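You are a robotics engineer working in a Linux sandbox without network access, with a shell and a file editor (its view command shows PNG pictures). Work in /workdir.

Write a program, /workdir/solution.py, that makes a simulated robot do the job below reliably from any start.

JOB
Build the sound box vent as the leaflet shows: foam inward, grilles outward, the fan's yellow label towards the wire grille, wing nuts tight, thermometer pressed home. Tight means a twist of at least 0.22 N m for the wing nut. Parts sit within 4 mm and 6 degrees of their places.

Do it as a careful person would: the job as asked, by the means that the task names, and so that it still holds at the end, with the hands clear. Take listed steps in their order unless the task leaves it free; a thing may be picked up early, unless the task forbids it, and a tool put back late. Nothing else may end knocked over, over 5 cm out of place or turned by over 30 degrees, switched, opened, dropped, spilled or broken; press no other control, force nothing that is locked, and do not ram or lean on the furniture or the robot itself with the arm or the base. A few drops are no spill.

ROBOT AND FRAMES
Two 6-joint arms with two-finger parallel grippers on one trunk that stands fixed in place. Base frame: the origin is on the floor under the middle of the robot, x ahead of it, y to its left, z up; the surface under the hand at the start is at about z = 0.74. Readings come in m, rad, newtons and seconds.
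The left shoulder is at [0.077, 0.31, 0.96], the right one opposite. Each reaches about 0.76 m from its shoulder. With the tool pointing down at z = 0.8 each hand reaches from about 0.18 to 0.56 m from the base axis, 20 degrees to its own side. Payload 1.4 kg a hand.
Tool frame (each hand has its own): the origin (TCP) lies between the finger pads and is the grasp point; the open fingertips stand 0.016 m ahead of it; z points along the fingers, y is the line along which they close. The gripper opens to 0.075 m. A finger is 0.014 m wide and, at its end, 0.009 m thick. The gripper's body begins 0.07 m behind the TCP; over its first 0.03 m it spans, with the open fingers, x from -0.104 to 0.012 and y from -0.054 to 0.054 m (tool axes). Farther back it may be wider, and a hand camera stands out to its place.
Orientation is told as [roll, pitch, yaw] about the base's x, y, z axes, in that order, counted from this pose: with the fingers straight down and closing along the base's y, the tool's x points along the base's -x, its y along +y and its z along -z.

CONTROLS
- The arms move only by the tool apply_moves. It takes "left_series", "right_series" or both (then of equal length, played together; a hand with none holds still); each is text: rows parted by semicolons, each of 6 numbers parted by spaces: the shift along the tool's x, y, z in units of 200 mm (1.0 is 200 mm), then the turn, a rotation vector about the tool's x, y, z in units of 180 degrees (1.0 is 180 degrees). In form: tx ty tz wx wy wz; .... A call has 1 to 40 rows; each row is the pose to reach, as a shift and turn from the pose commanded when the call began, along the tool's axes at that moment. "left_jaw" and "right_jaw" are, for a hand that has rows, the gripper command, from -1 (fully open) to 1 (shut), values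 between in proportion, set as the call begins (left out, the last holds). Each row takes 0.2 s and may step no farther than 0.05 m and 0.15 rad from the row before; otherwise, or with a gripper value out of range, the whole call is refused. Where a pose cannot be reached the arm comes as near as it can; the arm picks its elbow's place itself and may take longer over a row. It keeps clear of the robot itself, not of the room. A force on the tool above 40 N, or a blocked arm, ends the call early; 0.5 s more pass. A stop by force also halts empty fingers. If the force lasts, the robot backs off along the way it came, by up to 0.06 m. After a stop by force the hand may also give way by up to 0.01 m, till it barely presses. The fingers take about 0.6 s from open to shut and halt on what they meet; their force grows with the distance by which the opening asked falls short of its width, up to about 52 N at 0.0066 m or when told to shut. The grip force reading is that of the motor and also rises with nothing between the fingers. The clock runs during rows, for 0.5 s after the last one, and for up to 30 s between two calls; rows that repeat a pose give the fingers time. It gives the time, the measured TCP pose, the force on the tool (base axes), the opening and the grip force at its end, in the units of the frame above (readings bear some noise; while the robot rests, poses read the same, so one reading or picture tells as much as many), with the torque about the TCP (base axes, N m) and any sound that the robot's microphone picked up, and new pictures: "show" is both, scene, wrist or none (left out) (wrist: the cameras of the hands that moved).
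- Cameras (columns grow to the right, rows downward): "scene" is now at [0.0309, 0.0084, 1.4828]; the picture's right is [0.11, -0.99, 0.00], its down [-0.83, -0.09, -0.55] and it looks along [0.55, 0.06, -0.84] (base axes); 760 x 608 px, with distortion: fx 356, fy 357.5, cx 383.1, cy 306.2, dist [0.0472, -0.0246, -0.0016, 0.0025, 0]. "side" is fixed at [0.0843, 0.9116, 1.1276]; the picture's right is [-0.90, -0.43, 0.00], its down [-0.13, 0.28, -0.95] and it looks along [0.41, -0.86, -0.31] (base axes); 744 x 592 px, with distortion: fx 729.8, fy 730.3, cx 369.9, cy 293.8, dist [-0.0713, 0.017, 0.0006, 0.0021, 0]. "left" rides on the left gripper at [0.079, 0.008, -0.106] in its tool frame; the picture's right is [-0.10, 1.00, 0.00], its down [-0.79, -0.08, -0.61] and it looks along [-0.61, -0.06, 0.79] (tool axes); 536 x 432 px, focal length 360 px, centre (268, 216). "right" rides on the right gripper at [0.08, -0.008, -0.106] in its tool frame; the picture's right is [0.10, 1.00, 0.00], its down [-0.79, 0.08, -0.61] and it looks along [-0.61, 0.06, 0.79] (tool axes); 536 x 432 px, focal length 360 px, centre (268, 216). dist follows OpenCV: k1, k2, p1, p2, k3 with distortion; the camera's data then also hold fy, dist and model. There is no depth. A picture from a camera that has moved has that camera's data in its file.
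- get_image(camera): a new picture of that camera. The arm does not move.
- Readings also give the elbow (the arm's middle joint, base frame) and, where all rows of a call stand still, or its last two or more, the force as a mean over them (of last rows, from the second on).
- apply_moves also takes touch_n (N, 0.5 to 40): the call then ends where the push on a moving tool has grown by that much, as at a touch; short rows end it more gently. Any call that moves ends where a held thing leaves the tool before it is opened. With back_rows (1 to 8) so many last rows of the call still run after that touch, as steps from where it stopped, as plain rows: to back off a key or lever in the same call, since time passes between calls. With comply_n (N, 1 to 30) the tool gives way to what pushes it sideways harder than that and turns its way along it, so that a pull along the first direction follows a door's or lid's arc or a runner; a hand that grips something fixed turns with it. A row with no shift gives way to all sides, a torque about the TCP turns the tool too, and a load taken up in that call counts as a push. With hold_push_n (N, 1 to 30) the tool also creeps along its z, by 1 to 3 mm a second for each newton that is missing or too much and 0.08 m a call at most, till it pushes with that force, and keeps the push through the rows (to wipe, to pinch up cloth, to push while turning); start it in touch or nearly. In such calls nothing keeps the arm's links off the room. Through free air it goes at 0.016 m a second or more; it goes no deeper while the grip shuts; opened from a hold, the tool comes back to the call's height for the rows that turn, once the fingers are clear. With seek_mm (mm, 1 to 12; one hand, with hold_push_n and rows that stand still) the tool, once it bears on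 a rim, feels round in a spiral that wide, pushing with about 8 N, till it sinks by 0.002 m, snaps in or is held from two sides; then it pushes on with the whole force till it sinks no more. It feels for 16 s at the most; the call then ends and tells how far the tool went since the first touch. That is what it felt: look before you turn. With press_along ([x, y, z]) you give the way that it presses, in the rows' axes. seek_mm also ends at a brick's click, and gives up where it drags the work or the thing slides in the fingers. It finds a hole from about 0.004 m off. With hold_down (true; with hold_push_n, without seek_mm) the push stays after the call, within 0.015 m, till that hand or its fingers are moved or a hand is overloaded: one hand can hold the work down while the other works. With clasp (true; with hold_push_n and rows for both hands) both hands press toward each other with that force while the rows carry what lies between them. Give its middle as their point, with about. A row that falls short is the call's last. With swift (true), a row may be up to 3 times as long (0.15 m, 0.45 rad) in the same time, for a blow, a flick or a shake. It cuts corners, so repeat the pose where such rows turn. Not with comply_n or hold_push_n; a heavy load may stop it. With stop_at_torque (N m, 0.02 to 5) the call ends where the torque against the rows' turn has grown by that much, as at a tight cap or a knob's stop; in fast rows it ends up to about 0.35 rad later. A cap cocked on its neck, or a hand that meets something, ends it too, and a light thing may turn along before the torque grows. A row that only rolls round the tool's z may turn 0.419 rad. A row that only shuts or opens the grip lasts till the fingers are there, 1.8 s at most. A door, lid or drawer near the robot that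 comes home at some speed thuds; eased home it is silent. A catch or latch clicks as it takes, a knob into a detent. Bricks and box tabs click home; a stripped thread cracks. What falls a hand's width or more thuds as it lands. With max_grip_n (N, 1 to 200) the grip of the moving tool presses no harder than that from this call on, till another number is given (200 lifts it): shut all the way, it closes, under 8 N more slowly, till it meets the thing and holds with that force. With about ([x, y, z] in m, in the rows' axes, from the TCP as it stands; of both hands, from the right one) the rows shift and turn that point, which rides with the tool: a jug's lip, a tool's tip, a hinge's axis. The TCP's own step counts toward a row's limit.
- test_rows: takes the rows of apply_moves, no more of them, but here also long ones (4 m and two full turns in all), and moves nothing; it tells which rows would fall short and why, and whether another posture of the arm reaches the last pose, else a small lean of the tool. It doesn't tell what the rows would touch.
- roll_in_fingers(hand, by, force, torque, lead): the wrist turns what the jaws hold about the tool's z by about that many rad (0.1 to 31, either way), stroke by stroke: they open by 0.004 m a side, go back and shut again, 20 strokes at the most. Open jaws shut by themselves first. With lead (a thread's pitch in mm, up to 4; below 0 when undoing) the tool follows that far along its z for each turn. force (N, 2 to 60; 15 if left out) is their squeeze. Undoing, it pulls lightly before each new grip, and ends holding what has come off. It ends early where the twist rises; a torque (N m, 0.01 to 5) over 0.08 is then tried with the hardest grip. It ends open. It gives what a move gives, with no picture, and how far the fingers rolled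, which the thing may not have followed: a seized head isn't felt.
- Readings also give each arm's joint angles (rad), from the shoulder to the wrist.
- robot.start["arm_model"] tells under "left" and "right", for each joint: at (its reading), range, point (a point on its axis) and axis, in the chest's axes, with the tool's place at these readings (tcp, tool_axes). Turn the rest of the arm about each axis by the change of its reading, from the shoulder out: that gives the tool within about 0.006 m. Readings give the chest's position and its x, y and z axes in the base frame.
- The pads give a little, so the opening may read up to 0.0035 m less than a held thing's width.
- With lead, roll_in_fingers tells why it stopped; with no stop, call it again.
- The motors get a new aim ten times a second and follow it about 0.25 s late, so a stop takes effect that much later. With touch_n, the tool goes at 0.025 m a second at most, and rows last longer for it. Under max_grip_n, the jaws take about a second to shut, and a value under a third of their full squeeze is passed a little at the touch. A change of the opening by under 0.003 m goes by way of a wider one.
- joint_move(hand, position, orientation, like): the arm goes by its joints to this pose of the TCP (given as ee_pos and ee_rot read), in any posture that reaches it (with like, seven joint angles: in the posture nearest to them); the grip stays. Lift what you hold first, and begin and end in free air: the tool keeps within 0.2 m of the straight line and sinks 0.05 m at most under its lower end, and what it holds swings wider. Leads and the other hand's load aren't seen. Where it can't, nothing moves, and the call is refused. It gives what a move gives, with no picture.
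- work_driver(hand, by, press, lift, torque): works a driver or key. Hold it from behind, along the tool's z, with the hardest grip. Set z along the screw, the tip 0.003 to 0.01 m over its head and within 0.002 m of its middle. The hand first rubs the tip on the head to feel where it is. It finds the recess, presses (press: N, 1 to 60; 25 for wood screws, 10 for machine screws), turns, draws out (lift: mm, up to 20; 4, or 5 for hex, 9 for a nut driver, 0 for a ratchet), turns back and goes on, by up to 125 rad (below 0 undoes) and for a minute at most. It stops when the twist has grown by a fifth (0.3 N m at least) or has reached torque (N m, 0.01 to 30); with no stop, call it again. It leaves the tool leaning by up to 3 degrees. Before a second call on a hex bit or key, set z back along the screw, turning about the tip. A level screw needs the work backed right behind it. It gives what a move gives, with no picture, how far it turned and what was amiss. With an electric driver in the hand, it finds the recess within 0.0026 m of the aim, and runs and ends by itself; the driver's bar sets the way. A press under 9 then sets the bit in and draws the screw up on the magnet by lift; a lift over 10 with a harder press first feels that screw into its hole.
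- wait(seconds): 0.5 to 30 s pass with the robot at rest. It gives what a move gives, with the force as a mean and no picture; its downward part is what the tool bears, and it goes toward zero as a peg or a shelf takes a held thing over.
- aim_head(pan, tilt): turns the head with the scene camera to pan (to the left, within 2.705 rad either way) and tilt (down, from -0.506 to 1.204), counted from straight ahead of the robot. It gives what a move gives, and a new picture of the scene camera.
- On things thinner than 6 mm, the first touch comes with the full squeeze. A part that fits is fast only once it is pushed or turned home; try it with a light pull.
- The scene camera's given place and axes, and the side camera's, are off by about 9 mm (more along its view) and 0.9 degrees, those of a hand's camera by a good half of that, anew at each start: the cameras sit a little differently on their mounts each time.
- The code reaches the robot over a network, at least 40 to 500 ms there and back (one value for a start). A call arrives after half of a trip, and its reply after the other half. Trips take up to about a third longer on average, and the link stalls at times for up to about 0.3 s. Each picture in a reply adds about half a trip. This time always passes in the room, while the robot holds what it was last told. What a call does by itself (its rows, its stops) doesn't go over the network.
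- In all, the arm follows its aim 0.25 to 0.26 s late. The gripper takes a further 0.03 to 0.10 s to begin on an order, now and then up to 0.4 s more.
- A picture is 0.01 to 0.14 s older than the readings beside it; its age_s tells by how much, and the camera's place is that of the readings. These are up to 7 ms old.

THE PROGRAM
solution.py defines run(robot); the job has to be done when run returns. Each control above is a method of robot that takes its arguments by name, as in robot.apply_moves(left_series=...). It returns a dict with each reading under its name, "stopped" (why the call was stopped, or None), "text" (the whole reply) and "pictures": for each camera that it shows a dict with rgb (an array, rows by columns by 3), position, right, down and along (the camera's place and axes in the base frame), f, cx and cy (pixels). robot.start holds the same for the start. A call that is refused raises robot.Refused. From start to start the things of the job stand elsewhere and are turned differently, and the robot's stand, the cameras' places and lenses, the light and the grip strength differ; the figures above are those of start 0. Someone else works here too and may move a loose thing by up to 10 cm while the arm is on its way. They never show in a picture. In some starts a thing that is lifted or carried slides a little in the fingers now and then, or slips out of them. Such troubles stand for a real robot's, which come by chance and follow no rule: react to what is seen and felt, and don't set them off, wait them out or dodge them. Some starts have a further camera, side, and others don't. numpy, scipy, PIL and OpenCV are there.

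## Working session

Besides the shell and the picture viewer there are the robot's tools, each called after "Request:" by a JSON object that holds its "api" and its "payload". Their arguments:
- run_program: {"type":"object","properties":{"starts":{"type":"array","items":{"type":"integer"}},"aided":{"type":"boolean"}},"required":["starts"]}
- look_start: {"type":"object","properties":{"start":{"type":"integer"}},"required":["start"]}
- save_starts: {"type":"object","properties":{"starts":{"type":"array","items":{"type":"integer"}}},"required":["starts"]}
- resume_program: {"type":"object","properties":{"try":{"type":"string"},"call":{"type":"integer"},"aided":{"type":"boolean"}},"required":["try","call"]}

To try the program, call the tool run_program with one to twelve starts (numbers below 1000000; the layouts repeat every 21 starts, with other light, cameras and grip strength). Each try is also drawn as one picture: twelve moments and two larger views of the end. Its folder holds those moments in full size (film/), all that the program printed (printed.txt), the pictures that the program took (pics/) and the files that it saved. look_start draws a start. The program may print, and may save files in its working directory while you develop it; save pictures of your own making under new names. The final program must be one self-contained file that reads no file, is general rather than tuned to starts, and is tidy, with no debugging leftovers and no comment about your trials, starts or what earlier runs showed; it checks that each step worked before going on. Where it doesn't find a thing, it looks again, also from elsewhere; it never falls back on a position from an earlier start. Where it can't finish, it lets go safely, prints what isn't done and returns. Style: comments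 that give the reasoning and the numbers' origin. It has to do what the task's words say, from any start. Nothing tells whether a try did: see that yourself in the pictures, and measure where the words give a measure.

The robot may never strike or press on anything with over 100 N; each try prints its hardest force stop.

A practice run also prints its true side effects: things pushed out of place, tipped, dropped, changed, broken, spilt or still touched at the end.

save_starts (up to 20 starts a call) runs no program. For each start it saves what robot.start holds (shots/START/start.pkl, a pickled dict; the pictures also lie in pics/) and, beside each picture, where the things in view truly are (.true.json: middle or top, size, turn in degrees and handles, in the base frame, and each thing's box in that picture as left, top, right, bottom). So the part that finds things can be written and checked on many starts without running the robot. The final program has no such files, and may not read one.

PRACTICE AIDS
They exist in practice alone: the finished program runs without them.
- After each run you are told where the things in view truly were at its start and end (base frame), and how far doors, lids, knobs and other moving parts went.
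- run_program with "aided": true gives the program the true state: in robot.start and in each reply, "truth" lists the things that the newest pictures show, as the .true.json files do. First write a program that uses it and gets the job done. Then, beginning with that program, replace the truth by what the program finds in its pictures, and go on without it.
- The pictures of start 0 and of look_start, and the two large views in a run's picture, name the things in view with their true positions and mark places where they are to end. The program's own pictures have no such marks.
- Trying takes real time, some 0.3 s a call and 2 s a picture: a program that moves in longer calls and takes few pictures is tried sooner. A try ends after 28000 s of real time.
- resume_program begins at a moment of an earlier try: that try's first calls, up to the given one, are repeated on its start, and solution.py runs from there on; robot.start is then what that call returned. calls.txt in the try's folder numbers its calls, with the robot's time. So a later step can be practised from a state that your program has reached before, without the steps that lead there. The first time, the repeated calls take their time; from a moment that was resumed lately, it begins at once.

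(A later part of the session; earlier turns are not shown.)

```bash
cd /workdir; cat dev/k3.py
```

```text
# ---------------------------------------------------------------------------------------------
# Keeping clear: boxes against boxes.

def boxes(placed):
    """The poses and half sizes of all boxes of these (poses, shape) pairs."""
    return (np.concatenate([T[..., None, :, :] @ shape.frames for T, shape in placed], -3),
            np.vstack([shape.halves for _, shape in placed]))


def clearance(movers, obstacles, cap=0.04):
    """For each of a row of poses of the moving boxes, their distance from the obstacles, up to `cap`
    (by separating axes, so never overstated; below zero where they overlap)."""
    (frames, half), (back, size) = movers, (inv(obstacles[0]), obstacles[1])
    local = frames[..., :3, 3] @ back[:, :3, :3].reshape(-1, 3).T + back[:, :3, 3].ravel()
    beyond = np.maximum(np.abs(local) - size.ravel(), 0) ** 2
    reach = (np.linalg.norm(half, axis=1)[:, None] + cap) ** 2
    row, mover, other = np.nonzero(beyond[..., 0::3] + beyond[..., 1::3] + beyond[..., 2::3] < reach)
    D = back[other] @ frames[row, mover]
    R = D[:, :3, :3]
    own, fixed = np.swapaxes(R, 1, 2), np.broadcast_to(np.eye(3), R.shape)
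    axes = unit(np.concatenate([fixed, own, np.cross(fixed[:, :, None], own[:, None]).reshape(-1, 9, 3)], 1) + 1e-9)
    apart = np.abs(axes @ D[:, :3, 3:]) - np.abs(axes) @ size[other][..., None] - np.abs(axes @ R) @ half[mover][..., None]
    result = np.full(len(frames), cap)
    np.minimum.at(result, row, apart.max((1, 2), initial=-1))
    return result


# ---------------------------------------------------------------------------------------------
# The arms: where they truly are, and how to bring them to a pose in spite of friction.

OPENING = 0.075
# A finger's cross-sections as the hand's camera shows them: height, front, back, inner and outer face (mm).
FINGER = [(15.6, 8.3, -4.2, 0, 0.6), (9.3, 6.1, -11.1, 0, 4.1), (-9.6, 6.6, -27.2, 0.6, 6.7),
          (-49.9, 6.8, -61, 3.1, 23.2)]


def finger_shape(side):
    rings = [np.array([[f, side * i, z], [b, side * i, z], [f, side * o, z], [b, side * (i + o) / 2, z]])
             for z, f, b, i, o in FINGER]
    return Shape(*[(DARK, np.vstack(pair)) for pair in zip(rings, rings[1:])],
                 box(OTHER, (-88, 10), (2 * side, 27 * side), (-69, -48)))


def finger_bulk(side):
    """The same outline in steps, and at least as thick as the description has the finger's end."""
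    return Shape(*[box(OTHER, (back, 8), (0, side * thick), z) for z, back, thick in (
        ((13, 16), -5, 8), ((8, 13), -11, 8), ((1, 8), -18, 8), ((-10, 1), -27, 8), ((-23, -10), -38, 12), ((-36, -23), -50, 18),
        ((-49, -36), -61, 23), ((-69, -49), -88, 27))])


FINGER_BULK = [finger_bulk(1), finger_bulk(-1)]
HAND_SHAPE = Shape(box(OTHER, (-104, 12), 112, (-100, -66)), rod(OTHER, 66, (-200, -100), (-44, 0), sides=8))
LINK_SHAPES = [None, Shape(box(OTHER, 70, 70, (40, 220)), box(OTHER, 110, 110, (220, 300))), Shape(box(OTHER, (-40, 280), 84, (-45, 55))),
               Shape(box(OTHER, (-40, 100), 72, (-110, 30))), None, None]
CAMERA_SHAPE = Shape(box(OTHER, 34, 34, (-32, -2)), box(OTHER, 14, (0, 75), (-70, -20)))
# What each joint's reading may be off by, and how far it rests short of its command (degrees).
JOINT_ERROR = np.array([1.6, 0.7, 0.7, 2.5, 2.2, 4.0]) * DEG
FRICTION = np.array([0.33, 1.25, 0.85, 0.65, 0.65, 0.75]) * DEG
PLAY, JITTER = spread(3.5, 3, 0.6, 0.7), spread(0.6, 0.5, 0.12, 0.16)
HAND_MOUNT = np.array([3 * MM, 3 * MM, 6.5 * MM, 0.3 * DEG, 0.3 * DEG, 0.3 * DEG])
# About how far the hand and its load travel for a radian of each joint (m).
LEVER = np.array([0.45, 0.45, 0.35, 0.28, 0.22, 0.14])


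class Trouble(Exception):
    """A step did not work; whoever catches this looks again and tries anew."""


def camera_pose(data):
    u, _, v = np.linalg.svd(np.stack([data["right"], data["down"], data["along"]], 1))
    return pose(data["position"], u @ v)


def read_pose(reply, hand):
    return pose(reply[hand + "_ee_pos"], Rotation.from_euler("xyz", reply[hand + "_ee_rot"]).as_matrix() @ DOWN)


class Arm:
    def __init__(self, rig, name):
        self.rig, self.name, self.links, world = rig, name, [], rig.world
        for axis, error, shape in zip(JOINT_AXES, JOINT_ERROR, LINK_SHAPES):
            self.links.append(Node(world, "link", (self.links or [None])[-1], None, np.eye(6)[3 + axis] * error, shape))
        self.hand = Node(world, "hand", self.links[-1], None, PLAY, HAND_SHAPE)
        self.fingers = [Node(world, "finger", self.hand, None, np.eye(6)[1] * 0.2 * MM, finger_shape(s)) for s in (1, -1)]
        self.camera = Node(world, "camera", self.hand, None, HAND_MOUNT, CAMERA_SHAPE)
        self.grasp = Node(world, "grasp", self.hand)
        start = rig.robot.start
        self.camera.read = inv(read_pose(start, name)) @ camera_pose(start["pictures"][name])
        self.q = ik(name, read_pose(start, name))[0]
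        self.command = self.q.copy()
        self.lag = np.array([-FRICTION, FRICTION])
        self.held, self.jaw = None, OPENING
        self.update(start)

    def update(self, reply):
        q = ik(self.name, read_pose(reply, self.name))[0]
        moved = np.abs(q - self.q).max()
        self.hand.fade(math.exp(-moved / (50 * DEG)), PLAY)
        self.hand.loosen(JITTER * min(moved / (0.3 * DEG), 1))
        self.q, self.width = q, reply[self.name + "_grip_width"]
        self.force = np.array(reply[self.name + "_wrist_force"])
        for node, T in zip(self.links + [self.hand], arm_links(self.name, q)):
            node.read = T
        for node, side in zip(self.fingers, (1, -1)):
            node.read = pose([0, side * self.width / 2, 0])

    @property
    def pose(self):
        return self.hand.pose

    @property
    def offsets(self):
        return np.array([rotvec(link.T[:3, :3])[axis] for link, axis in zip(self.links, JOINT_AXES)])

    def solve(self, T):
        """The joint readings at which the tool truly has the poses T, and the room left to the joints' ends."""
        return ik(self.name, T @ inv(self.hand.T), self.offsets)

    def parts(self, T, opening):
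        """The hand's parts, as (poses, shape) pairs, with the tool at the poses T."""
        fingers = [(T @ flat_pose(0, side * opening / 2, 0, 0), shape) for side, shape in zip((1, -1), FINGER_BULK)]
        return [(T, HAND_SHAPE), (T @ self.camera.read, CAMERA_SHAPE), *fingers]

    def boxes(self, q, opening=None):
        """The boxes of the arm at a row of joint readings: as it is now, or empty with this opening."""
        links = chain(self.name, q + self.offsets)
        T = links[-1] @ self.hand.T
        placed = [(link, shape) for link, shape in zip(links, LINK_SHAPES) if shape]
        if opening is None:
            opening = max(self.width, self.jaw)
            if self.held:
                placed.append((T @ inv(self.pose) @ self.held.pose, self.held.shape))
        return boxes(placed + self.parts(T, opening))

    def route(self, goal, obstacles, margin=0.025):
        """A joint path to the goal: straight up, along the straight joint line raised over whatever
        is in its way, and straight down. On a table higher is safer, so no search is needed."""
        line = np.linspace(self.q, goal, 3 + int(np.linalg.norm((goal - self.q) * LEVER) / 0.03))
        tools, layers, stuck = fk(self.name, line + self.offsets) @ self.hand.T, [line], False
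        for height in np.arange(1, 19) * 0.015:
            q, room = self.solve(up(height) @ tools)
            # Where the tool cannot rise as it is turned, the shoulder alone lifts it on.
            stuck = stuck | (room < 0.02)
            layers.append(np.where(stuck[:, None], layers[-1] - np.eye(6)[1] * 0.015 / LEVER[1], q))
        layers = np.array(layers)
        room = clearance(self.boxes(layers.reshape(-1, 6)), obstacles, margin).reshape(len(layers), -1)
        # The other hand may be overhead; then the way must stay lower.
        for top in (19, 12, 7, 3, 1):
            least = np.minimum.accumulate(room[top - 1::-1])[::-1]
            need = (least >= least[-1] - 0.001).argmax(0)
            if least[-1].min() > 0.006 and all(room[:need[k] + 1, k].min() > min(room[0, k] - 0.005, 0.003) for k in (0, -1)):
                break
        else:
            raise Trouble("no free way")
        n = np.arange(len(line))
        level = np.max([np.interp(n, [i, j], need[[i, j]], 0, 0) for i, j in itertools.combinations(n, 2)], 0)
        across = [[np.interp(level[k], range(len(layers)), joint) for joint in layers[:, k].T] for k in n]
        # The arm follows 0.25 s late, so it rests at the two corners not to cut them.
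        return list(np.vstack([layers[need[0]:0:-2, 0][::-1], across[0 if need[0] else 1:], layers[need[-1]:0:-2, -1], line[-1:]]))

    def send(self, commands, jaw=None, **options):
        """Play joint commands as rows, split where a row would step too far."""
        path, limits = [self.command], np.array([0.04, 0.14]) * (3 if options.get("swift") else 1)
        for q in commands:
            for count in itertools.count(1):
                part = np.linspace(path[-1], q, count + 1)
                poses = fk(self.name, part)
                if (np.linalg.norm(gap(poses[:-1], poses[1:]).reshape(-1, 2, 3), axis=2) <= limits).all():
                    break
            path += list(part[1:])
        if jaw is not None:
            self.jaw = jaw
            options[self.name + "_jaw"] = float(np.clip(1 - 2 * jaw / OPENING, -1, 1))
        for first in range(1, len(path), 40):
            part = np.array(path[first:first + 40])
            rows = gap(fk(self.name, self.command), fk(self.name, part)) / np.repeat([0.2, math.pi], 3)
            options[self.name + "_series"] = "; ".join(" ".join("%.6f" % v for v in row) for row in rows)
            reply = self.rig.call("apply_moves", **options)
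            self.command = self.q.copy() if reply["stopped"] else part[-1]
            if reply["stopped"]:
                break
            if "hold_push_n" in options or "out of reach" in reply["text"]:
                self.resync()
        return reply

    def follow(self, path, learn=True, **options):
        """Move the joints' readings along a path: each command runs ahead of its joint by the friction
        in the way it goes. In free air, that friction is learnt from where the joints come to rest."""
        commands, last, ahead, way = [], self.q, self.command - self.q, np.full(6, -1)
        for q in path:
            moves = np.abs(q - last) > 0.04 * DEG
            way, last = np.where(moves, q > last, way), np.where(moves, q, last)
            ahead = np.where(moves, self.lag[way, range(6)], ahead)
            commands.append(np.clip(last + ahead, Q_LOW + 0.002, Q_HIGH - 0.002))
        reply = self.send(commands, **options)
        if reply["stopped"] and (learn or "left the tool" in reply["stopped"]):
            raise Trouble(reply["stopped"])
        for j in np.flatnonzero((way >= 0) & learn):
            self.lag[way[j], j] += 0.4 * np.clip(self.command[j] - self.q[j] - self.lag[way[j], j], -0.6 * DEG, 0.6 * DEG)
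        return reply

    def glide(self, *poses, step=0.012, **options):
        """Move the tool through these poses along straight lines."""
        path = [self.pose]
        for T in poses:
            way = gap(path[-1], T)
            count = 2 + int(max(np.linalg.norm(way[:3]) / step, np.linalg.norm(way[3:]) / 0.1))
            path += list(path[-1] @ nudge(np.linspace(0, 1, count + 1)[1:, None] * way))
        q, room = self.solve(np.array(path[1:]))
        if room.min() < -0.01:
            raise Trouble("out of reach")
        return self.follow(list(q), **options)

    def lift(self, height, **options):
        """Raise the tool by that much, or as far as it can go."""
        q, room = self.solve(up(np.linspace(0, height, 3 + int(height / 0.012))[1:]) @ self.pose)
        if room[0] > -0.01:
            self.follow(list(q[np.minimum.accumulate(room) > -0.01]), **options)

    def home_in(self, T, within, point=(0, 0, 0), tries=5):
        """Glide to T, and go on correcting until a point that rides with the tool is that near its place."""
        for _ in range(tries):
            miss = gap(self.pose, T)
            if max(np.linalg.norm(miss[:3] + np.cross(miss[3:], point)), 0.06 * np.linalg.norm(miss[3:])) < within:
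                break
            self.glide(T)

    def resync(self):
        """Make the command known again, after a call in which the robot moved it by itself."""
        T = fk(self.name, self.q)
        self.command = self.q.copy()
        self.rig.call("joint_move", hand=self.name, position=T[:3, 3].tolist(),
                      orientation=Rotation.from_matrix(T[:3, :3] @ DOWN).as_euler("xyz").tolist())

    def relax(self):
        """Stop pressing: command each joint into the middle of its friction."""
        self.send([self.q + self.lag.mean(0)])

    def seek(self, width=5, force=8):
        """Feel for a hole in a spiral, pressing straight down."""
        down = fk(self.name, self.command)[:3, :3].T @ [0, 0, -1]
        self.send([self.command] * 2, hold_push_n=force, seek_mm=width, press_along=down.tolist())

    def set_jaw(self, opening, **options):
        return self.send([self.command] * 2, jaw=opening, **options)


class Rig:
    """The robot and the belief about it and the room."""

    def __init__(self, robot):
        self.robot, self.world = robot, World()
        self.head = Node(self.world, "camera", None, None, 1.8 * HAND_MOUNT)
        self.arms = {name: Arm(self, name) for name in SIDE}

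    def call(self, control, **arguments):
        reply = getattr(self.robot, control)(**arguments)
        if "left_ee_pos" in reply:
            for arm in self.arms.values():
                arm.update(reply)
        return reply

    def picture(self, camera):
        data = self.call("get_image", camera=camera)["pictures"][camera]
        if camera in self.arms:
            return Picture(data, self.arms[camera].camera)
        self.head.read = camera_pose(data)
        return Picture(data, self.head)
```

```bash
cd /workdir; cat dev/k4.py
```

```text
# ---------------------------------------------------------------------------------------------
# Finding the things.

def sweep(attitudes, spots, yaws):
    """Every attitude (a pose at the table's origin), at every spot (x, y), turned by every yaw."""
    turned = (pose(R=turn(2, np.asarray(yaws, float)))[:, None] @ np.array(attitudes)).reshape(-1, 4, 4)
    return (pose(np.insert(np.asarray(spots, float), 2, 0, axis=1))[:, None] @ turned).reshape(-1, 4, 4)


def patch(middle, radius, step):
    line = np.arange(-round(radius / step), round(radius / step) + 1) * step
    grid = np.stack(np.meshgrid(line, line), -1).reshape(-1, 2)
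    return grid[np.linalg.norm(grid, axis=1) <= radius + 1e-6] + middle[:2]


def resting(shape, R, level):
    """The pose with attitude R at which a shape's lowest corner lies at the given level."""
    return pose([0, 0, level - (shape.corners @ R.T)[:, 2].min()], R)


# How things can come to lie, other than upright: turns about their x and y axes (degrees).
FACE_DOWN, FACE_UP, ON_END, ON_TOP = (-90, 0), (90, 0), (0, 90), (180, 0)
LYING = dict(baffle=[FACE_UP, ON_END, ON_TOP], filter=[FACE_UP, ON_END, ON_TOP], louvre=[FACE_UP, FACE_DOWN, ON_END, ON_TOP],
             grille=[FACE_UP, FACE_DOWN, ON_END, ON_TOP], wall=[FACE_UP, FACE_DOWN, ON_TOP], fan=[FACE_UP, FACE_DOWN],
             buffer=[(90, 0)], nut=[(90, 0), (122, 0)], thermometer=[(a, 0) for a in (92, 60, 35, 10, 180)])


def attitudes(kind, level=TABLE_Z):
    """The ways in which a thing can rest on a flat surface; the first is the usual one."""
    if kind == "leaflet":
        return [pose([0, 0, level], turn(1, LEAFLET_LEAN))]
    ways = [(0, 0)] * (kind != "thermometer") + LYING.get(kind, [])
    return [resting(SHAPES[kind], turn(0, a * DEG) @ turn(1, b * DEG), level) for a, b in ways]


# The table as a half-space, and the plate that carries the arms (measured from the side camera's pictures).
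GROUND = Shape(box(GREEN, 4000, 4000, (-200, 0)), box(OTHER, (-100, 158), 1040, (75, 153)))
SEATED = spread(0.4, 0.2, 0.7, 0.6)
NOWHERE = up(-5)
BOARDS = ("rack", "tray", "floor", "lid")
COMES_ON = dict(baffle="rack", fan="tray", thermometer="tray")
# What gives a thing away in a picture: a material, about how high that lies (mm), and how finely to search (mm).
SIGNS = dict(rack=(BLUE, 60, 12), leaflet=(PAPER, 0, 25), tray=(WOOD, 38, 15), floor=(WOOD, 18, 15), lid=(WOOD, 9, 15),
             fan=(DARK, 35, 12), baffle=(DARK, 40, 8), filter=(BLUE, 30, 10), louvre=(WOOD, 20, 12), grille=(WOOD, 20, 12),
             wall=(WOOD, 20, 15), buffer=(DARK, 7, 4), nut=(METAL, 8, 4), thermometer=(CHROME, 15, 6))
TWINS = {"tray": (90, 180, 270), "floor": (180,), "lid": (180,), "fan": (180,)}


def middle(thing):
    return carry(thing.pose, thing.shape.centre)


def sits(thing, T, within):
    """Whether a thing is that near the pose T; how a round one is turned does not matter."""
    off = gap(T, thing.pose)
    if thing.name in ("buffer", "nut", "thermometer"):
        off[3:] = np.linalg.norm(T[:3, 2] - thing.pose[:3, 2]), 0, 0
    return (np.abs(off) < within).all()


class Room:
    def __init__(self, rig):
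        self.rig, self.world, self.things = rig, rig.world, {}

    def add(self, kind, parent=None, T=None, sigma=None):
        thing = Node(self.world, kind, parent, NOWHERE if T is None else T, sigma, SHAPES[kind])
        # What does not ride on a board has to be seen from close by before it is taken.
        thing.sure = parent is not None
        self.things.setdefault(kind, []).append(thing)
        return thing

    def at_rest(self, without=()):
        return [thing for things in self.things.values() for thing in things
                if thing.name != "leaflet" and not any(node in without for node in thing.line)]

    def obstacles(self, without=(), arm=None):
        """The boxes of the table, of all things but these and what rides on them, and of an arm."""
        frames, half = boxes([(up(TABLE_Z), GROUND)] + [(thing.pose, thing.shape) for thing in self.at_rest(without) + self.things["leaflet"]])
        if arm:
            more = arm.boxes(arm.q)
            frames, half = np.vstack([frames, more[0]]), np.vstack([half, more[1] + 0.01])
        return frames, half

    def on_level(self, picture, pixels, z):
        origin, rays = picture.camera.pose[:3, 3], picture.rays(np.asarray(pixels, float))
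        return (origin + rays * (z - origin[2]) / np.minimum(rays[:, 2:], -1e-3))[:, :2]

    def find_table(self, picture):
        green = cv2.morphologyEx((picture.suits[..., GREEN] > 0.6).astype(np.uint8), cv2.MORPH_OPEN, np.ones((3, 3)))
        _, labels, stats, _ = cv2.connectedComponentsWithStats(cv2.dilate(green, np.ones((25, 25))))
        # The rim is drawn in by 5 px (12 mm), about what the camera's own error may put it out by.
        green = cv2.erode(green, np.ones((11, 11))) * (labels == 1 + stats[1:, cv2.CC_STAT_AREA].argmax())
        pixels = np.argwhere(green)[::3, ::-1]
        rim = cv2.approxPolyDP(cv2.convexHull(pixels.astype(np.int32)), 2, True)[:, 0]
        self.outline = self.on_level(picture, rim, TABLE_Z)
        corners = np.array([[x, y, z] for x, y in self.outline / MM for z in (-30, 0)], float)
        self.table = Node(self.world, "table", None, pose([0, 0, TABLE_Z]), None, Shape((GREEN, corners)))

    def on_table(self, spots, margin):
        sides = self.table.shape.planes[np.abs(self.table.shape.planes[:, 2]) < 0.5]
        return spots[(spots @ sides[:, :2].T + sides[:, 3]).max(1) < -margin]

    def ground(self, spots, without=None):
        """The height of the table, or of the board that lies there, at each spot."""
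        level = np.full(len(spots), TABLE_Z)
        for board in self.at_rest([without]):
            if board.name in BOARDS:
                corners = board.shape.corners[:8]
                local = carry(inv(board.pose), np.insert(spots, 2, board.pose[2, 3], axis=1))[:, :2]
                over = ((local > corners.min(0)[:2]) & (local < corners.max(0)[:2])).all(1)
                level = np.where(over, np.maximum(level, board.pose[2, 3] + corners[:, 2].max()), level)
        return level

    def slots(self, kind):
        """The slots, as (board, pose on it), in which a panel of this kind can stand."""
        rack, floor = self.things["rack"][0], self.things["floor"][0]
        if kind == "wall":
            found = [(rack, at) for at in RACKED[kind]] + [(floor, at) for at in SEATS[kind]]
        elif kind == "fan":
            found = [(floor, at) for at in SEATS[kind]]
        else:
            found = [(rack, at) for at in RACK_BAFFLES + RACKED["filter"] + RACKED["louvre"] + RACKED["grille"]]
            found += [(floor, at) for at in SEATS[kind] + [(x, y, 0) for x in (-30, 0, 30) for _, y, _ in SEATS["wall"]]]
        return [(board, place(x, y, yaw + a)) for board, (x, y, yaw) in found for a in (0, 180)]

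    def odd_spots(self, picture, thing):
        """Spots on the table under pixels that have the thing's colour and that nothing known accounts for."""
        material, height, step = SIGNS[thing.name]
        mask = cv2.morphologyEx((picture.suits[..., material] > 0.5).astype(np.uint8), cv2.MORPH_OPEN, np.ones((3, 3)))
        pixels, found = np.argwhere(mask)[:, ::-1], []
        hidden = [node for node in self.world.nodes if thing in node.line]
        levels = np.unique(self.ground(patch(self.outline.mean(0), 0.8, 0.08), thing).round(2))
        for level in [TABLE_Z] if thing.name in BOARDS + ("leaflet",) else levels:
            z = level + height * MM
            spots = np.unique(np.round(self.on_level(picture, pixels, z) / (step * MM)), axis=0) * step * MM
            spots = self.on_table(spots, 0.005)
            if thing.name not in BOARDS + ("leaflet",):
                spots = spots[np.abs(self.ground(spots, thing) - level) < 0.007]
            seen = picture.project(np.insert(spots, 2, z, axis=1))
            known = self.world.cast(picture.camera.pose[:3, 3], picture.rays(seen), hidden)[2]
            found.append(spots[picture.suit(seen, known) < 0.5])
        return np.vstack(found)

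    def find(self, picture, thing, near=None, seats=(), avoid=(), askew=False):
        """Find a thing, with what rides on it, anywhere or within 15 cm of a point, but not at the points to avoid.
        It may lie in one of the seats, or (askew) lean on something. Returns the match's merit."""
        kind, shape, spots = thing.name, thing.shape, self.odd_spots(picture, thing)
        board = kind in BOARDS + ("leaflet",)
        if near is not None:
            spots = np.vstack([spots[np.linalg.norm(spots - near[:2], axis=1) < 0.15], patch(near, 0.01, 0.01)])
        poses = sweep(attitudes(kind), spots, np.arange(0, 360, 360 if kind == "buffer" and not askew else 7.5 if board else 15) * DEG)
        if not board:
            poses[:, :2, 3] -= carry(poses, shape.centre)[:, :2] - poses[:, :2, 3]
            poses[:, 2, 3] += self.ground(carry(poses, shape.centre)[:, :2], thing) - TABLE_Z
        # A thing mostly rests in its usual way, best of all in a slot or where it was, and near the board that it comes on.
        bonus = 0.3 * (poses[:, 2, 2] > 0.9) if kind != "thermometer" else -0.5 * (poses[:, 2, 2] < -0.9)
        slots = (self.slots(kind) if kind in SEATS else []) + [(seat.parent, seat.T) for seat in seats]
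        likely = np.array([holder.pose @ T for holder, T in slots] + [thing.pose])
        likely = likely[(likely[:, 2, 3] > 0) & (near is None or np.linalg.norm(likely[:, :2, 3] - near[:2], axis=1) < 0.15)]
        poses, bonus = np.vstack([poses, likely]), np.append(bonus, np.full(len(likely), 0.5))
        centres = carry(poses, shape.centre)
        if kind in COMES_ON and near is None:
            bonus -= 2 * np.maximum(np.linalg.norm(centres - middle(self.things[COMES_ON[kind]][0]), axis=1) - 0.3, 0)
        # No guess may lie within another thing, or a seated panel would be taken for its lost twin.
        free = np.all([node.shape.distance(carry(inv(node.pose), centres)) > 0.002 for node in self.at_rest([thing]) if not board and node.name != "floor"]
                      + [np.linalg.norm(centres - point, axis=1) > 0.06 for point in avoid] + [centres[:, 2] > 0], 0)
        if not free.any():
            return 0
        poses, bonus = poses[free], bonus[free]
        riders = {node: node.shape for node in self.at_rest() if node.parent is thing}
        thing.shape = Shape(*shape.solids, *[solid for node in riders for solid in node.shape.moved(node.T)])
        for node in riders:
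            node.shape = None
        sigma = spread(8, 0.3, 0.05, 2.5) if board else spread(0.6 * SIGNS[kind][2], 0.5, 0.3, 8)
        if kind == "thermometer" or askew and not board:
            sigma = spread(0.6 * SIGNS[kind][2], 1 + 60 * shape.radius, 7, 8)
        merit = hunt(self.world, picture, thing, poses, sigma, 6 if near is None else 4, bonus, TWINS.get(kind, ()))
        for node, own in {**riders, thing: shape}.items():
            node.shape = own
        for holder, T in slots:
            if sits(thing, holder.pose @ T, spread(6, 3, 5, 8)):
                thing.put(holder, T, SEATED)
        say("   find", kind, bool(thing.parent), merit, *self.world.note, len(poses), middle(thing) * 1e3, thing.pose[:3, 2], yaw_of(thing.pose) / DEG)
        return merit

    def survey(self, picture):
        """Find all things in the head's picture, the large ones first."""
        self.find_table(picture)
        for kind, contents in (("rack", RACKED), ("leaflet", {}), ("tray", ON_TRAY), ("floor", {}), ("lid", {})):
            board = self.add(kind)
            for name, places in contents.items():
                for at in places:
                    self.add(name, board, place(*at), SEATED if kind == "rack" else spread(1.5, 0.1, 0.1, 2))
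            self.find(picture, board)
        for kind in ("fan", "baffle", "baffle", "baffle", "thermometer"):
            self.find(picture, self.add(kind))
```

```bash
cd /workdir; cat dev/k5.py
```

```text
# ---------------------------------------------------------------------------------------------
# Choosing grips, hands and places to regrip.

X, Y, Z = np.eye(3)
# The corners of a fingertip, in the tool's axes (mm).
TIP = np.array([[8.3, 0, 15.6], [-4.2, 0, 15.6], [-11.1, 0, 9.3]])
Grip = collections.namedtuple("Grip", "pose width cost skew", defaults=[0.0])


def pinch(point, across, toward, depth=0.0):
    """The tool's pose (from mm) closing along `across`, the fingers pointing along `toward`,
    with the point that far ahead of the TCP."""
    return pose((point - depth * toward) * MM, np.stack([np.cross(across, toward), across, toward], -1))


def slant(degrees, way=X):
    """Straight down, leant towards a level direction."""
    return way * math.sin(degrees * DEG) - Z * math.cos(degrees * DEG)


def tip_pinch(across, tilt):
    """A pinch of a small thing that stands on its origin, the fingertips 1.5 mm above its base."""
    T = pinch(np.zeros(3), across, slant(tilt, np.cross(Z, across)))
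    tips = carry(T, TIP * MM)
    return pose(-tips[:2].mean(0) * [1, 1, 0] + (1.5 * MM - tips[:, 2].min()) * Z) @ T


def heading(degrees):
    return turn(2, degrees * DEG) @ X


@functools.cache
def grips(kind, dragging=False):
    """The ways to hold a thing, in its own axes, as arrays. The cost says how little a way is liked."""
    low, high = SHAPES[kind].corners.min(0) / MM, SHAPES[kind].corners.max(0) / MM
    ways = []
    for flip, tilt in itertools.product((1, -1), range(-80, 81, 8)):
        lean = (tilt / 45) ** 2
        if kind in SEATS:
            # By an edge, deep enough for the whole pad (it ends 10 mm behind the TCP): the top, or else an end or the foot.
            y, width, end = (low[1] + high[1]) / 2, high[1] - low[1], high[0] - 11
            for x in range(-96, 97, 12) if kind == "wall" else (-end, 0, end):
                ways.append((pinch(np.array([x, y, high[2] - 12]), flip * Y, slant(tilt)), width, lean + abs(x) / (150 if kind == "wall" else 80)))
            if abs(tilt) <= 48 and tilt % 16 == 0:
                for x, z, a in [(side * end, z, -90 * side) for side in (1, -1) for z in (15, 45)] + [(0, 12, 180)]:
                    ways.append((pinch(np.array([x, y, z]), flip * Y, slant(a + tilt)), width, lean + 1))
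        if abs(tilt) > 40:
            continue
        if kind == "baffle":
            # Across its width, which is the only way when it lies flat.
            for z, side in itertools.product((45, 74), (-88, 0, 88)):
                ways.append((pinch(z * Z, flip * X, slant(side + tilt, Y), 8), 60, 1.5))
        if kind == "floor":
            # By the web between a wall's slot and the board's edge.
            ways += [(pinch(y * Y + 9 * Z, flip * Y, slant(tilt)), 22.1, lean) for y in (-74, 74)]
        if kind == "lid" and not dragging:
            ways.append((pinch(np.array([-3, 0, 28]), flip * Y, slant(tilt)), 20.4, lean))
        if kind == "lid" and dragging:
            # Leaning across the handle, one fingertip at its foot and the other over its far edge.
            for roll in range(-39, 40, 3):
                R = turn(0, roll * DEG)
                width = 20.4 * R[1, 1] + 19 * abs(R[2, 1])
                tips = np.array([-3, 0, 10]) - np.sign(roll) * (10.2 * Y - width / 2 * R @ Y)
                ways.append((pinch(tips, flip * R @ Y, R @ slant(tilt), 15), width, 3 * lean + abs(roll) / 15))
        if kind == "buffer":
            ways += [(tip_pinch(flip * heading(a), tilt), 22, lean) for a in range(0, 180, 20)]
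        if kind == "nut":
            # By the hub, the wings standing out between the fingers.
            ways.append((tip_pinch(flip * Y, tilt), 14, 3 * lean))
        if kind == "thermometer":
            for a in range(0, 180, 30):
                across = flip * heading(a)
                for side, depth in itertools.product((0, 88, 180, -88), (4, 11)):
                    ways.append((pinch(5.6 * Z, across, slant(side + tilt, np.cross(Z, across)), depth), 39.5, lean / 4 + depth / 20))
                # Or the dial between face and back, the fingertips stopping short of the stem.
                if tilt % 16 == 0:
                    ways += [(pinch(5.6 * Z + 13 * across, face * Z, -turn(2, tilt * DEG) @ across, 9), 11.3, 1) for face in (1, -1)]
    poses, widths, costs = map(np.array, zip(*ways))
    return Grip(poses, widths * MM, costs)


class Seat:
    """A place for a thing: a pose on a parent; how deep the thing sinks in after its first touch; how far
    aside (along its y) it comes down; and how far (rad) the hand must be able to turn it there."""

    def __init__(self, parent, T, depth=0.0, aside=0.0, twist=0.0, cost=0.0):
        self.parent, self.T, self.depth, self.aside, self.twist, self.cost = parent, T, depth, aside, twist, cost

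    @property
    def pose(self):
        return self.parent.pose @ self.T


def opening_for(width, skew=0.0):
    return np.minimum(width + 0.014 + 0.04 * np.abs(np.sin(skew)), OPENING)


def skewed(T, angle):
    """Poses turned on the spot about the vertical."""
    return pose(T[..., :3, 3], turn(2, angle) @ T[..., :3, :3])


def hover(shape, T, obstacles):
    """How far a thing must rise from T to be 12 mm above whatever stands within 20 mm of it."""
    heights = np.arange(0.012, 0.2, 0.004)
    room = clearance(boxes([(up(heights) @ T, shape)]), obstacles, 0.02)
    return next((h for k, h in enumerate(heights) if (room[k:] >= np.minimum(0.02, 0.0115 + heights[k:] - h)).all()), 0.2)


def rise(thing, T, tool):
    """How far the tool must rise for its fingertips to be 15 mm above the thing at T (the floor's studs aside)."""
    corners = thing.shape.corners[:8 if thing.name == "floor" else None]
    return np.maximum(carry(T, corners)[..., 2].max(-1)[..., None] + 0.031 - tool[..., 2, 3], 0.02)


def strain(room):
    """The cost of a posture by the room (rad) it leaves to the joints' ends; 0.03 is kept for corrections."""
    return np.where(room > 0.03, 0.012 / (np.abs(room - 0.03) + 0.01), np.inf)


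class Planner:
    """Finds the hand, the grip and the stops on the way that bring a thing to one of its goals."""

    def __init__(self, room, thing, holder=None, dragging=False, variety=0.0):
        self.room, self.thing, self.holder, self.dragging = room, thing, holder, dragging
        self.arms, self.around = list(room.rig.arms.values()), room.obstacles([thing])
        ways = grips(thing.name, dragging)
        ways = ways.pose, ways.width, ways.cost + variety * room.world.random.uniform(size=len(ways.cost))
        if holder:
            ways = (np.concatenate([[v], rest]) for v, rest in zip((inv(thing.pose) @ holder.pose, holder.width, 0), ways))
        self.ways, self.skews = Grip(*ways), {}

    def grip(self, number, arm=None):
        return Grip(*(v[number] for v in self.ways[:3]), self.skews[arm][number] if arm in self.skews else 0.0)

    def costs(self, arm, seat, exact):
        """The cost of each grip at a seat (None: where the thing is), by reach and (exact) by clearance.
        A thing that stands free may be taken askew, since the closing pads turn it square."""
        if seat or self.thing.parent or self.thing.name in BOARDS + ("buffer",):
            return self.square_costs(arm, seat, exact)
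        angles = np.array([0, 12, -12, 24, -24, 36, -36]) * DEG
        cost = np.array([self.square_costs(arm, None, exact, a) + 5 * abs(a) + 0.7 * bool(a) for a in angles])
        self.skews[arm] = angles[cost.argmin(0)]
        return cost.min(0)

    def square_costs(self, arm, seat, exact, skew=0.0):
        thing, ways = self.thing, self.ways
        present = (np.arange(len(ways.cost)) == 0) & bool(self.holder)
        if self.holder and not seat:
            return np.where(present & (arm is self.holder), 0, np.inf)
        place = seat.pose if seat else thing.pose
        tools = skewed(place @ ways.pose, skew)
        lift = rise(thing, place, tools)
        (low, room), (high, more) = arm.solve(tools), arm.solve(up(lift) @ tools)
        room, fine = np.minimum(room, more), 0.0
        if exact and not self.dragging:
            # Clear of all around it: a must on the way down to a seat, and welcome on the way up.
            top, more = arm.solve(up(np.maximum(lift, hover(thing.shape, place, self.around))) @ tools)
            high = np.where(more[:, None] > 0.03, top, high)
            room, fine = (np.minimum(room, more), 0.0) if seat else (room, 2.0 * (more <= 0.03))
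        if seat and seat.twist:
            turned = place @ pose(R=turn(2, np.linspace(0, seat.twist, 7)))[:, None] @ ways.pose
            room = np.minimum(room, arm.solve(turned)[1].min(0))
        cost = np.where((tools[:, 2, 2] < 0.1) & ~(present & (arm is not self.holder)), strain(room) + fine, np.inf)
        ok = np.flatnonzero(np.isfinite(cost))
        if exact and len(ok):
            opening = opening_for(ways.width[ok], skew)
            spare = np.min([clearance(arm.boxes(q[ok], opening), self.around, 0.02) for q in (low, (low + high) / 2, high)], 0)
            if not self.dragging:
                own = clearance(arm.boxes(low[ok], opening), boxes([(place, thing.shape)]), 0.02)
                spare = np.where((own > 0.002 * bool(skew)) | present[ok], spare, -1)
            if skew:
                swung = clearance(boxes([(np.vstack([[place], tools[ok] @ inv(ways.pose[ok])]) + up(0.006) - up(0), thing.shape)]), self.around)
                spare = np.where(swung[1:] > min(swung[0] - 0.004, 0.002), spare, -1)
            cost[ok] += np.where(spare > 0, 0.003 / (np.abs(spare) + 0.001), np.inf)
        return cost

    def leg(self, goals, rests=()):
        """The first leg (arm, grip, seat) of the cheapest way, putting the thing down on the rests to regrip
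        where need be. Clearance, which takes long, is reckoned only for the places that the best way uses."""
        seats = [None, *goals, *rests]
        fees = np.array([np.inf] + [seat.cost for seat in seats[1:]])
        # Until it is reckoned, clearance is taken to cost as much as a gap of 2 mm.
        cost = np.array([[self.costs(arm, seat, False) + 1 for seat in seats] for arm in self.arms])
        checked = set()
        while True:
            to_go = np.where(np.arange(len(seats)) <= len(goals), 0, np.inf)
            for _ in range(3):
                arriving = cost + (to_go + fees)[:, None]
                total = cost + (arriving.min(1) + self.ways.cost + 2)[:, None]
                to_go = np.minimum(to_go, total.min((0, 2)))
            if np.isinf(total[:, 0]).all():
                return None
            legs, at = [], 0
            while not 0 < at <= len(goals):
                a, g = np.unravel_index(total[:, at].argmin(), total[:, at].shape)
                legs.append((a, g, at, at := arriving[a, :, g].argmin()))
            unchecked = {(a, p) for a, _, *ends in legs for p in ends} - checked
            if not unchecked:
                a, g, _, p = legs[0]
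                say("  plan", self.thing.name, [(self.arms[a].name, self.ways.pose[g, :3, 3] * 1e3, self.ways.pose[g, :3, 2], p) for a, g, _, p in legs], total[:, 0].min(), len(checked), self.grip(g, self.arms[a]).skew / DEG)
                return self.arms[a], self.grip(g, self.arms[a]), seats[p]
            for a, p in unchecked:
                cost[a, p] = self.costs(self.arms[a], seats[p], True)
            checked |= unchecked

    def meeting(self, goals):
        """A hand-over on the way to a goal: the giver and its grip, the taker and its grip, and the thing's pose in the air."""
        arms, ways, random = self.arms, self.ways, self.room.world.random
        first = np.array([self.costs(arm, None, True) for arm in arms]) + ways.cost
        last = np.min([[self.costs(arm, seat, True) for arm in arms] for seat in goals], 0) + ways.cost
        pairs = []
        for a, g in np.argwhere(first < np.sort(first.ravel())[min(60, first.size - 1)]):
            h = np.flatnonzero(np.isfinite(last[1 - a]))
            giving = boxes(arms[a].parts(ways.pose[g], opening_for(ways.width[g])))
            spare = np.min([clearance(boxes(arms[1 - a].parts(ways.pose[h] @ up(-back), opening_for(ways.width[h]))), giving, 0.02)
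                            for back in (0, 0.02)], 0)
            pairs += [(first[a, g] + last[1 - a, k] + 0.01 / s, a, g, k) for k, s in zip(h, spare) if s > 0.003]
        airs = pose(random.uniform([0.27, -0.15, 0.9], [0.45, 0.15, 1.1], (6000, 3)), Rotation.random(6000, random).as_matrix())
        for _, a, g, h in sorted(pairs)[:40]:
            (q, room), (p, more) = [arm.solve(airs @ ways.pose[k] @ up(np.array([[0], [-0.06]]))) for arm, k in ((arms[a], g), (arms[1 - a], h))]
            room = np.minimum(room, more).min(0)
            for k in np.argsort(-room)[:12]:
                giving, taking = arms[a].boxes(q[:1, k], ways.width[g]), arms[1 - a].boxes(p[:, k], opening_for(ways.width[h]))
                if room[k] > 0.15 and min(clearance(both, self.around).min() for both in (giving, taking)) > 0.03 \
                        and (clearance(taking, (giving[0][0], giving[1])) > [0.002, 0.025]).all():
                    say("  meeting", arms[a].name, ways.pose[g, :3, 1:3].T, ways.pose[h, :3, 1:3].T, airs[k, :3, 3] * 1e3, room[k], q[0, k] / DEG, p[0, k] / DEG)
                    return arms[a], self.grip(g, arms[a]), arms[1 - a], self.grip(h), airs[k]
        return None
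```

```bash
cd /workdir; sed -n 1,240p dev/k6.py
```

```text
# ---------------------------------------------------------------------------------------------
# Looking, picking and putting.

# The middle of what a hand's camera sees below its fingertips, as a direction in the tool's axes.
GAZE = np.array([-0.41, 0, 0.91])
# How a thing may sit in the fingers, in the tool's axes: the pads fix all but a slide and a turn on them.
SLIDE = np.array([1 * MM, 0.15 * MM, 1 * MM, 0.3 * DEG, 1.5 * DEG, 0.3 * DEG])
# Half the length of the part of a panel that goes into its slot.
HALF_TAB = dict(baffle=0.018, filter=0.018, louvre=0.018, grille=0.018, fan=0.04, wall=0.06)
TRIES = 7


def park_pose(hand):
    return tool_pose([0.25, 0.48 * SIDE[hand], 1.02], -0.1, 0.5 * SIDE[hand])


class Hands:
    def __init__(self, robot):
        self.rig = Rig(robot)
        self.room, self.world, self.arms = Room(self.rig), self.rig.world, self.rig.arms

    def other(self, arm):
        return next(a for a in self.arms.values() if a is not arm)

    def drive(self, arm, goal):
        arm.follow(arm.route(goal, self.room.obstacles([arm.held], self.other(arm))), jaw=arm.jaw)

    def park(self, arm):
        goal = ik(arm.name, park_pose(arm.name))[0]
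        if np.abs(arm.q - goal).max() > 0.1:
            self.drive(arm, goal)

    def travel(self, arm, T):
        self.park(self.other(arm))
        goal, room = arm.solve(T)
        if room < 0:
            raise Trouble("out of reach")
        self.drive(arm, goal)

    def view(self, arm, point, distance, along=-Z, variety=0.0):
        """Bring an empty hand's camera about that far from a point, looking as nearly as it can along a direction."""
        other, random, count = self.other(arm), self.world.random, 2000
        if not other.held:
            self.park(other)
        far = distance * np.where(np.arange(count) % 3, random.uniform(0.7, 1.3, count), random.uniform(1.3, 2.2, count))
        R = tool_pose(np.zeros(3), random.uniform(-45, 25, count) * DEG, random.uniform(-180, 180, count) * DEG)[:, :3, :3]
        eye = point - R @ GAZE * far[:, None]
        q, room = arm.solve(pose(eye - R @ arm.camera.read[:3, 3], R))
        cost = 2 * np.abs(far / distance - 1) - 2 * R @ GAZE @ unit(along) + 0.3 * np.linalg.norm((q - arm.q) * LEVER, axis=1)
        cost += 0.1 * np.abs(q[:, 5]) + variety * random.normal(size=count)
        ok = np.flatnonzero(room > 0.05)
        ok = ok[np.argsort(cost[ok])][:400]
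        own = arm.links + arm.fingers + [arm.hand, arm.camera]
        for k in ok[clearance(arm.boxes(q[ok], OPENING), self.room.obstacles(arm=other)) > 0.03]:
            if self.world.cast(eye[k], (point - eye[k])[None], own)[0][0] > 1 - 0.05 / far[k]:
                arm.jaw = OPENING
                return self.drive(arm, q[k])
        raise Trouble("no view")

    def glance(self, arm, without=None):
        """Take a picture with a hand's camera, and correct the belief by its fingers and the things at rest."""
        picture = self.rig.picture(arm.name)
        fingers = fit(self.world, picture, arm.fingers, 0.1, tries=12)
        T = arm.pose  # DEV
        things, saved = self.room.at_rest([without, arm.held, self.other(arm).held]), self.world.save()
        picture.share = fit(self.world, picture, things, 0.33, tries=150)
        if picture.share < 0.5:
            # The hand may be farther off than reckoned; a wider search counts only if it finds clearly more.
            first, least = self.world.save(), max(picture.share + 0.04, 0.38)
            self.world.restore(saved)
            arm.hand.loosen(2 * PLAY)
            share = fit(self.world, picture, things, least, tries=200)
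            say("   loosened after", picture.share, share)
            if share > least:
                picture.share = share
            else:
                self.world.restore(first)
        say("   glance", arm.name, fingers, picture.share, gap(T, arm.pose)[:3] * 1e3, gap(T, arm.pose)[3:] / DEG)
        snap(self, picture)  # DEV
        return picture

    def confirm(self, picture, thing, node, sigma, level=False):
        """Match one thing anew, allowing its node that much change, or else four times as much. True if it is there."""
        saved, before, results = self.world.save(), thing.pose, []
        for scale in (1, 4):
            node.loosen(scale * sigma, level)
            share = fit(self.world, picture, [thing], tries=32 * scale)
            _, seen, suited = likeness(picture, thing.shape, thing.pose[None], backdrop(self.world, picture, thing, thing.pose[None]))
            say("   confirm", thing.name, scale, share, seen[0], suited[0], gap(before, thing.pose)[:3] * 1e3, gap(before, thing.pose)[3:] / DEG)
            snap(self, picture, thing)  # DEV
            if share > 0.55 and suited[0] > 0.75:
                return True
            if share > 0.3 and suited[0] > 0.65:
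                results.append((share + suited[0] - 0.02 * scale, self.world.save()))
            self.world.restore(saved)
        if results:
            self.world.restore(max(results, key=lambda result: result[0])[1])
        return bool(results)

    def sight(self, arm, thing):
        """Check that a thing is where it is believed to be."""
        picture = self.glance(arm, thing if thing.name not in ("floor", "lid") else None)
        sigma = spread(1, 0.3, 0.5, 1) if thing.parent else spread(3, 0.3, 0.3, 3)
        if not self.confirm(picture, thing, thing, sigma, True):
            raise Trouble(f"the {thing.name} is not where it was")

    def sight_held(self, arm, eye=None):
        picture = self.glance(eye or arm)
        if not self.confirm(picture, arm.held, arm.grasp, SLIDE):
            raise Trouble(f"the {arm.held.name} does not show in the fingers")
        return picture

    def roomiest(self, arm, thing, width, tool):
        """The opening that leaves the fingers most room, towards the thing and towards its neighbours."""
        if thing.name == "floor":
            return width + 0.009  # One finger goes into a slot.
        openings = np.minimum(width + np.array([0.01, 0.014, 0.019, 0.025]), OPENING)
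        around = self.room.obstacles([thing])
        room = np.min([clearance(arm.boxes(arm.solve(up(np.full(4, h)) @ tool)[0], openings), around) for h in (0.008, 0.02)], 0)
        return openings[np.argmax(np.minimum(room + 0.004, (openings - width) / 2) - 0.01 * openings)]

    def take(self, arm, thing, grip, force=200):
        """Come down on a thing and close the fingers on it."""
        def aim(height):
            return up(height) @ skewed(thing.pose @ grip.pose, grip.skew)

        height = rise(thing, thing.pose, aim(0))[0]
        arm.jaw = self.roomiest(arm, thing, opening_for(grip.width, grip.skew) - 0.014, aim(0))
        self.travel(arm, aim(height))
        before = thing.pose
        self.sight(arm, thing)
        if np.linalg.norm(gap(before, thing.pose)[:3]) > 0.006:
            arm.glide(aim(height))
            self.sight(arm, thing)
        arm.home_in(aim(height - 0.008), 0.002, tries=2)
        arm.glide(aim(0.002))
        if np.linalg.norm(gap(arm.pose, aim(0))[:3]) > 0.011:
            raise Trouble(f"the hand is held up on its way to the {thing.name}")
        arm.home_in(aim(0), 0.0015, tries=2)
        if grip.skew:
            thing.put(None, aim(0) @ inv(grip.pose), np.zeros(6))
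        self.close(arm, thing, grip, force)

    def close(self, arm, thing, grip, force=200):
        d = gap(grip.pose, inv(thing.pose) @ arm.pose)
        arm.set_jaw(0, max_grip_n=force)
        say("   width", arm.width, grip.width, "grip off", d[:3] * 1e3, d[3:] / DEG)
        # A disc on a panel's face, 3 mm thick, may or may not be between the pads.
        if not -0.0055 < arm.width - grip.width < 0.003:
            raise Trouble(f"the fingers did not get the {thing.name}")
        # The pads square the thing up and centre it; its slide and turn on them stay as they were.
        self.touched(thing.parent)
        arm.grasp.put(arm.hand, np.eye(4), SLIDE * (1 + 6 * abs(grip.skew)))
        thing.put(arm.grasp, inv(grip.pose @ nudge(d * [1, 0, 1, 0, 1, 0])), np.zeros(6))
        arm.held, arm.held_width = thing, arm.width

    def touched(self, thing):
        """The board under a thing that was handled may have shifted a little."""
        if thing and thing.line[-1].name in STANDS:
            thing.line[-1].loosen(spread(1, 0, 0, 0.3), True)

    def pick(self, arm, thing, grip):
        self.take(arm, thing, grip)
        arm.lift(hover(thing.shape, thing.pose, self.room.obstacles([thing])))

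    def let_go(self, arm, parent, sigma):
        thing = arm.held
        arm.relax()
        arm.set_jaw(self.roomiest(arm, thing, arm.width, arm.pose))
        thing.hang(parent, sigma)
        self.touched(parent)
        arm.held = None
        arm.lift(rise(thing, thing.pose, arm.pose)[0])

    def lower(self, arm, seat, eye=None):
        """Carry the held thing over a seat and bring it home there; `eye` is the hand that watches."""
        thing, half = arm.held, HALF_TAB.get(arm.held.name, 0) * bool(seat.depth)
        # A tab goes in by one corner, the other 4 mm higher: then only its thickness has to meet the slot.
        side, grip = 1, inv(thing.pose) @ arm.pose
        if half:
            # It is the corner nearer to the fingers, unless the joints' ends say otherwise.
            room = arm.solve(up(np.array([[0], [0.1]])) @ seat.pose @ pose(R=turn(1, np.array([0.002, -0.002]) / half)) @ grip)[1].min(0)
            side = (1, -1)[np.argmax(np.minimum(room, 0.05) + 0.1 * grip[0, 3] * np.array([1, -1]))]
        foot = thing.shape.corners[:, 2].min() * Z + side * half * X

        def tool(height, x=-0.0035, y=0.0, cocked=1.0):
            lean = pose(foot + [side * x, y, 0], turn(1, side * cocked * 0.002 / half)) @ pose(-foot) if half else np.eye(4)
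            return up(height) @ seat.pose @ lean @ inv(thing.pose) @ arm.pose

        def move(T, within, tries):
            arm.home_in(T, within, carry(inv(arm.pose) @ thing.pose, foot), tries)

        def press(*poses):
            arm.glide(*poses, step=0.004, learn=False)
            say("   down", above() * 1e3, gap(seat.pose, thing.pose)[:3] * 1e3, gap(seat.pose, thing.pose)[3:] / DEG, arm.force)

        def above():
            return (carry(thing.pose, foot) - carry(seat.pose, foot))[2]

        height = hover(thing.shape, seat.pose, self.room.obstacles([thing])) + 0.003 * bool(half)
        self.travel(arm, tool(height, y=seat.aside))
        if self.sight_held(arm).share < 0.33 and not eye:
            raise Trouble("the place does not show")
        if eye:
            self.view(eye, carry(seat.pose, np.zeros(3)) + [0, 0.13 * SIDE[eye.name] * (thing.name == "lid"), 0], 0.27, [0, -SIDE[eye.name], -0.8])
            self.sight_held(arm, eye)
        for h in np.arange(height, seat.depth + 0.02, -0.03):
            move(tool(h, y=seat.aside), 0.0015, 2)
            if above() > h + 0.008:
                raise Trouble(f"the {thing.name} is held up on its way down")
        if not seat.depth:
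            move(tool(0.007), 0.002, 2)
            return press(tool(-0.003))
        for attempt in range(3):
            if attempt or height > seat.depth + 0.02:
                move(tool(seat.depth + 0.008), 0.001, 2)
                self.sight_held(arm, eye)
            move(tool(seat.depth + 0.005), 0.0007, 3)
            if half:
                # The arm is soft (about 0.7 N a mm), so the corner is rubbed across the slot with some 4 N,
                # drops in, slides to the slot's end, and the rest of the tab follows.
                rubbed = [tool(seat.depth - 0.006, y=y) for y in (0, 0.005, -0.005, 0)]
                if attempt:
                    press(rubbed[0])
                    arm.seek()
                press(*rubbed[3 * bool(attempt):], tool(seat.depth - 0.007, 0.0025), tool(-0.003, 0.001, cocked=0), tool(-0.003, 0, cocked=0))
            else:
                press(tool(seat.depth - 0.01))
                if above() > seat.depth - 0.0035:
                    arm.seek()
                    say("   sought", above() * 1e3, gap(seat.pose, thing.pose)[:3] * 1e3, gap(seat.pose, thing.pose)[3:] / DEG, arm.force)
                if 0.001 < above() < seat.depth - 0.0035:
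                    press(up(-0.004 - above()) @ arm.pose)
            self.touched(seat.parent)
            if above() < 0.0038:
                return
            arm.relax()
            arm.lift(seat.depth + 0.008 - above(), learn=False)
```

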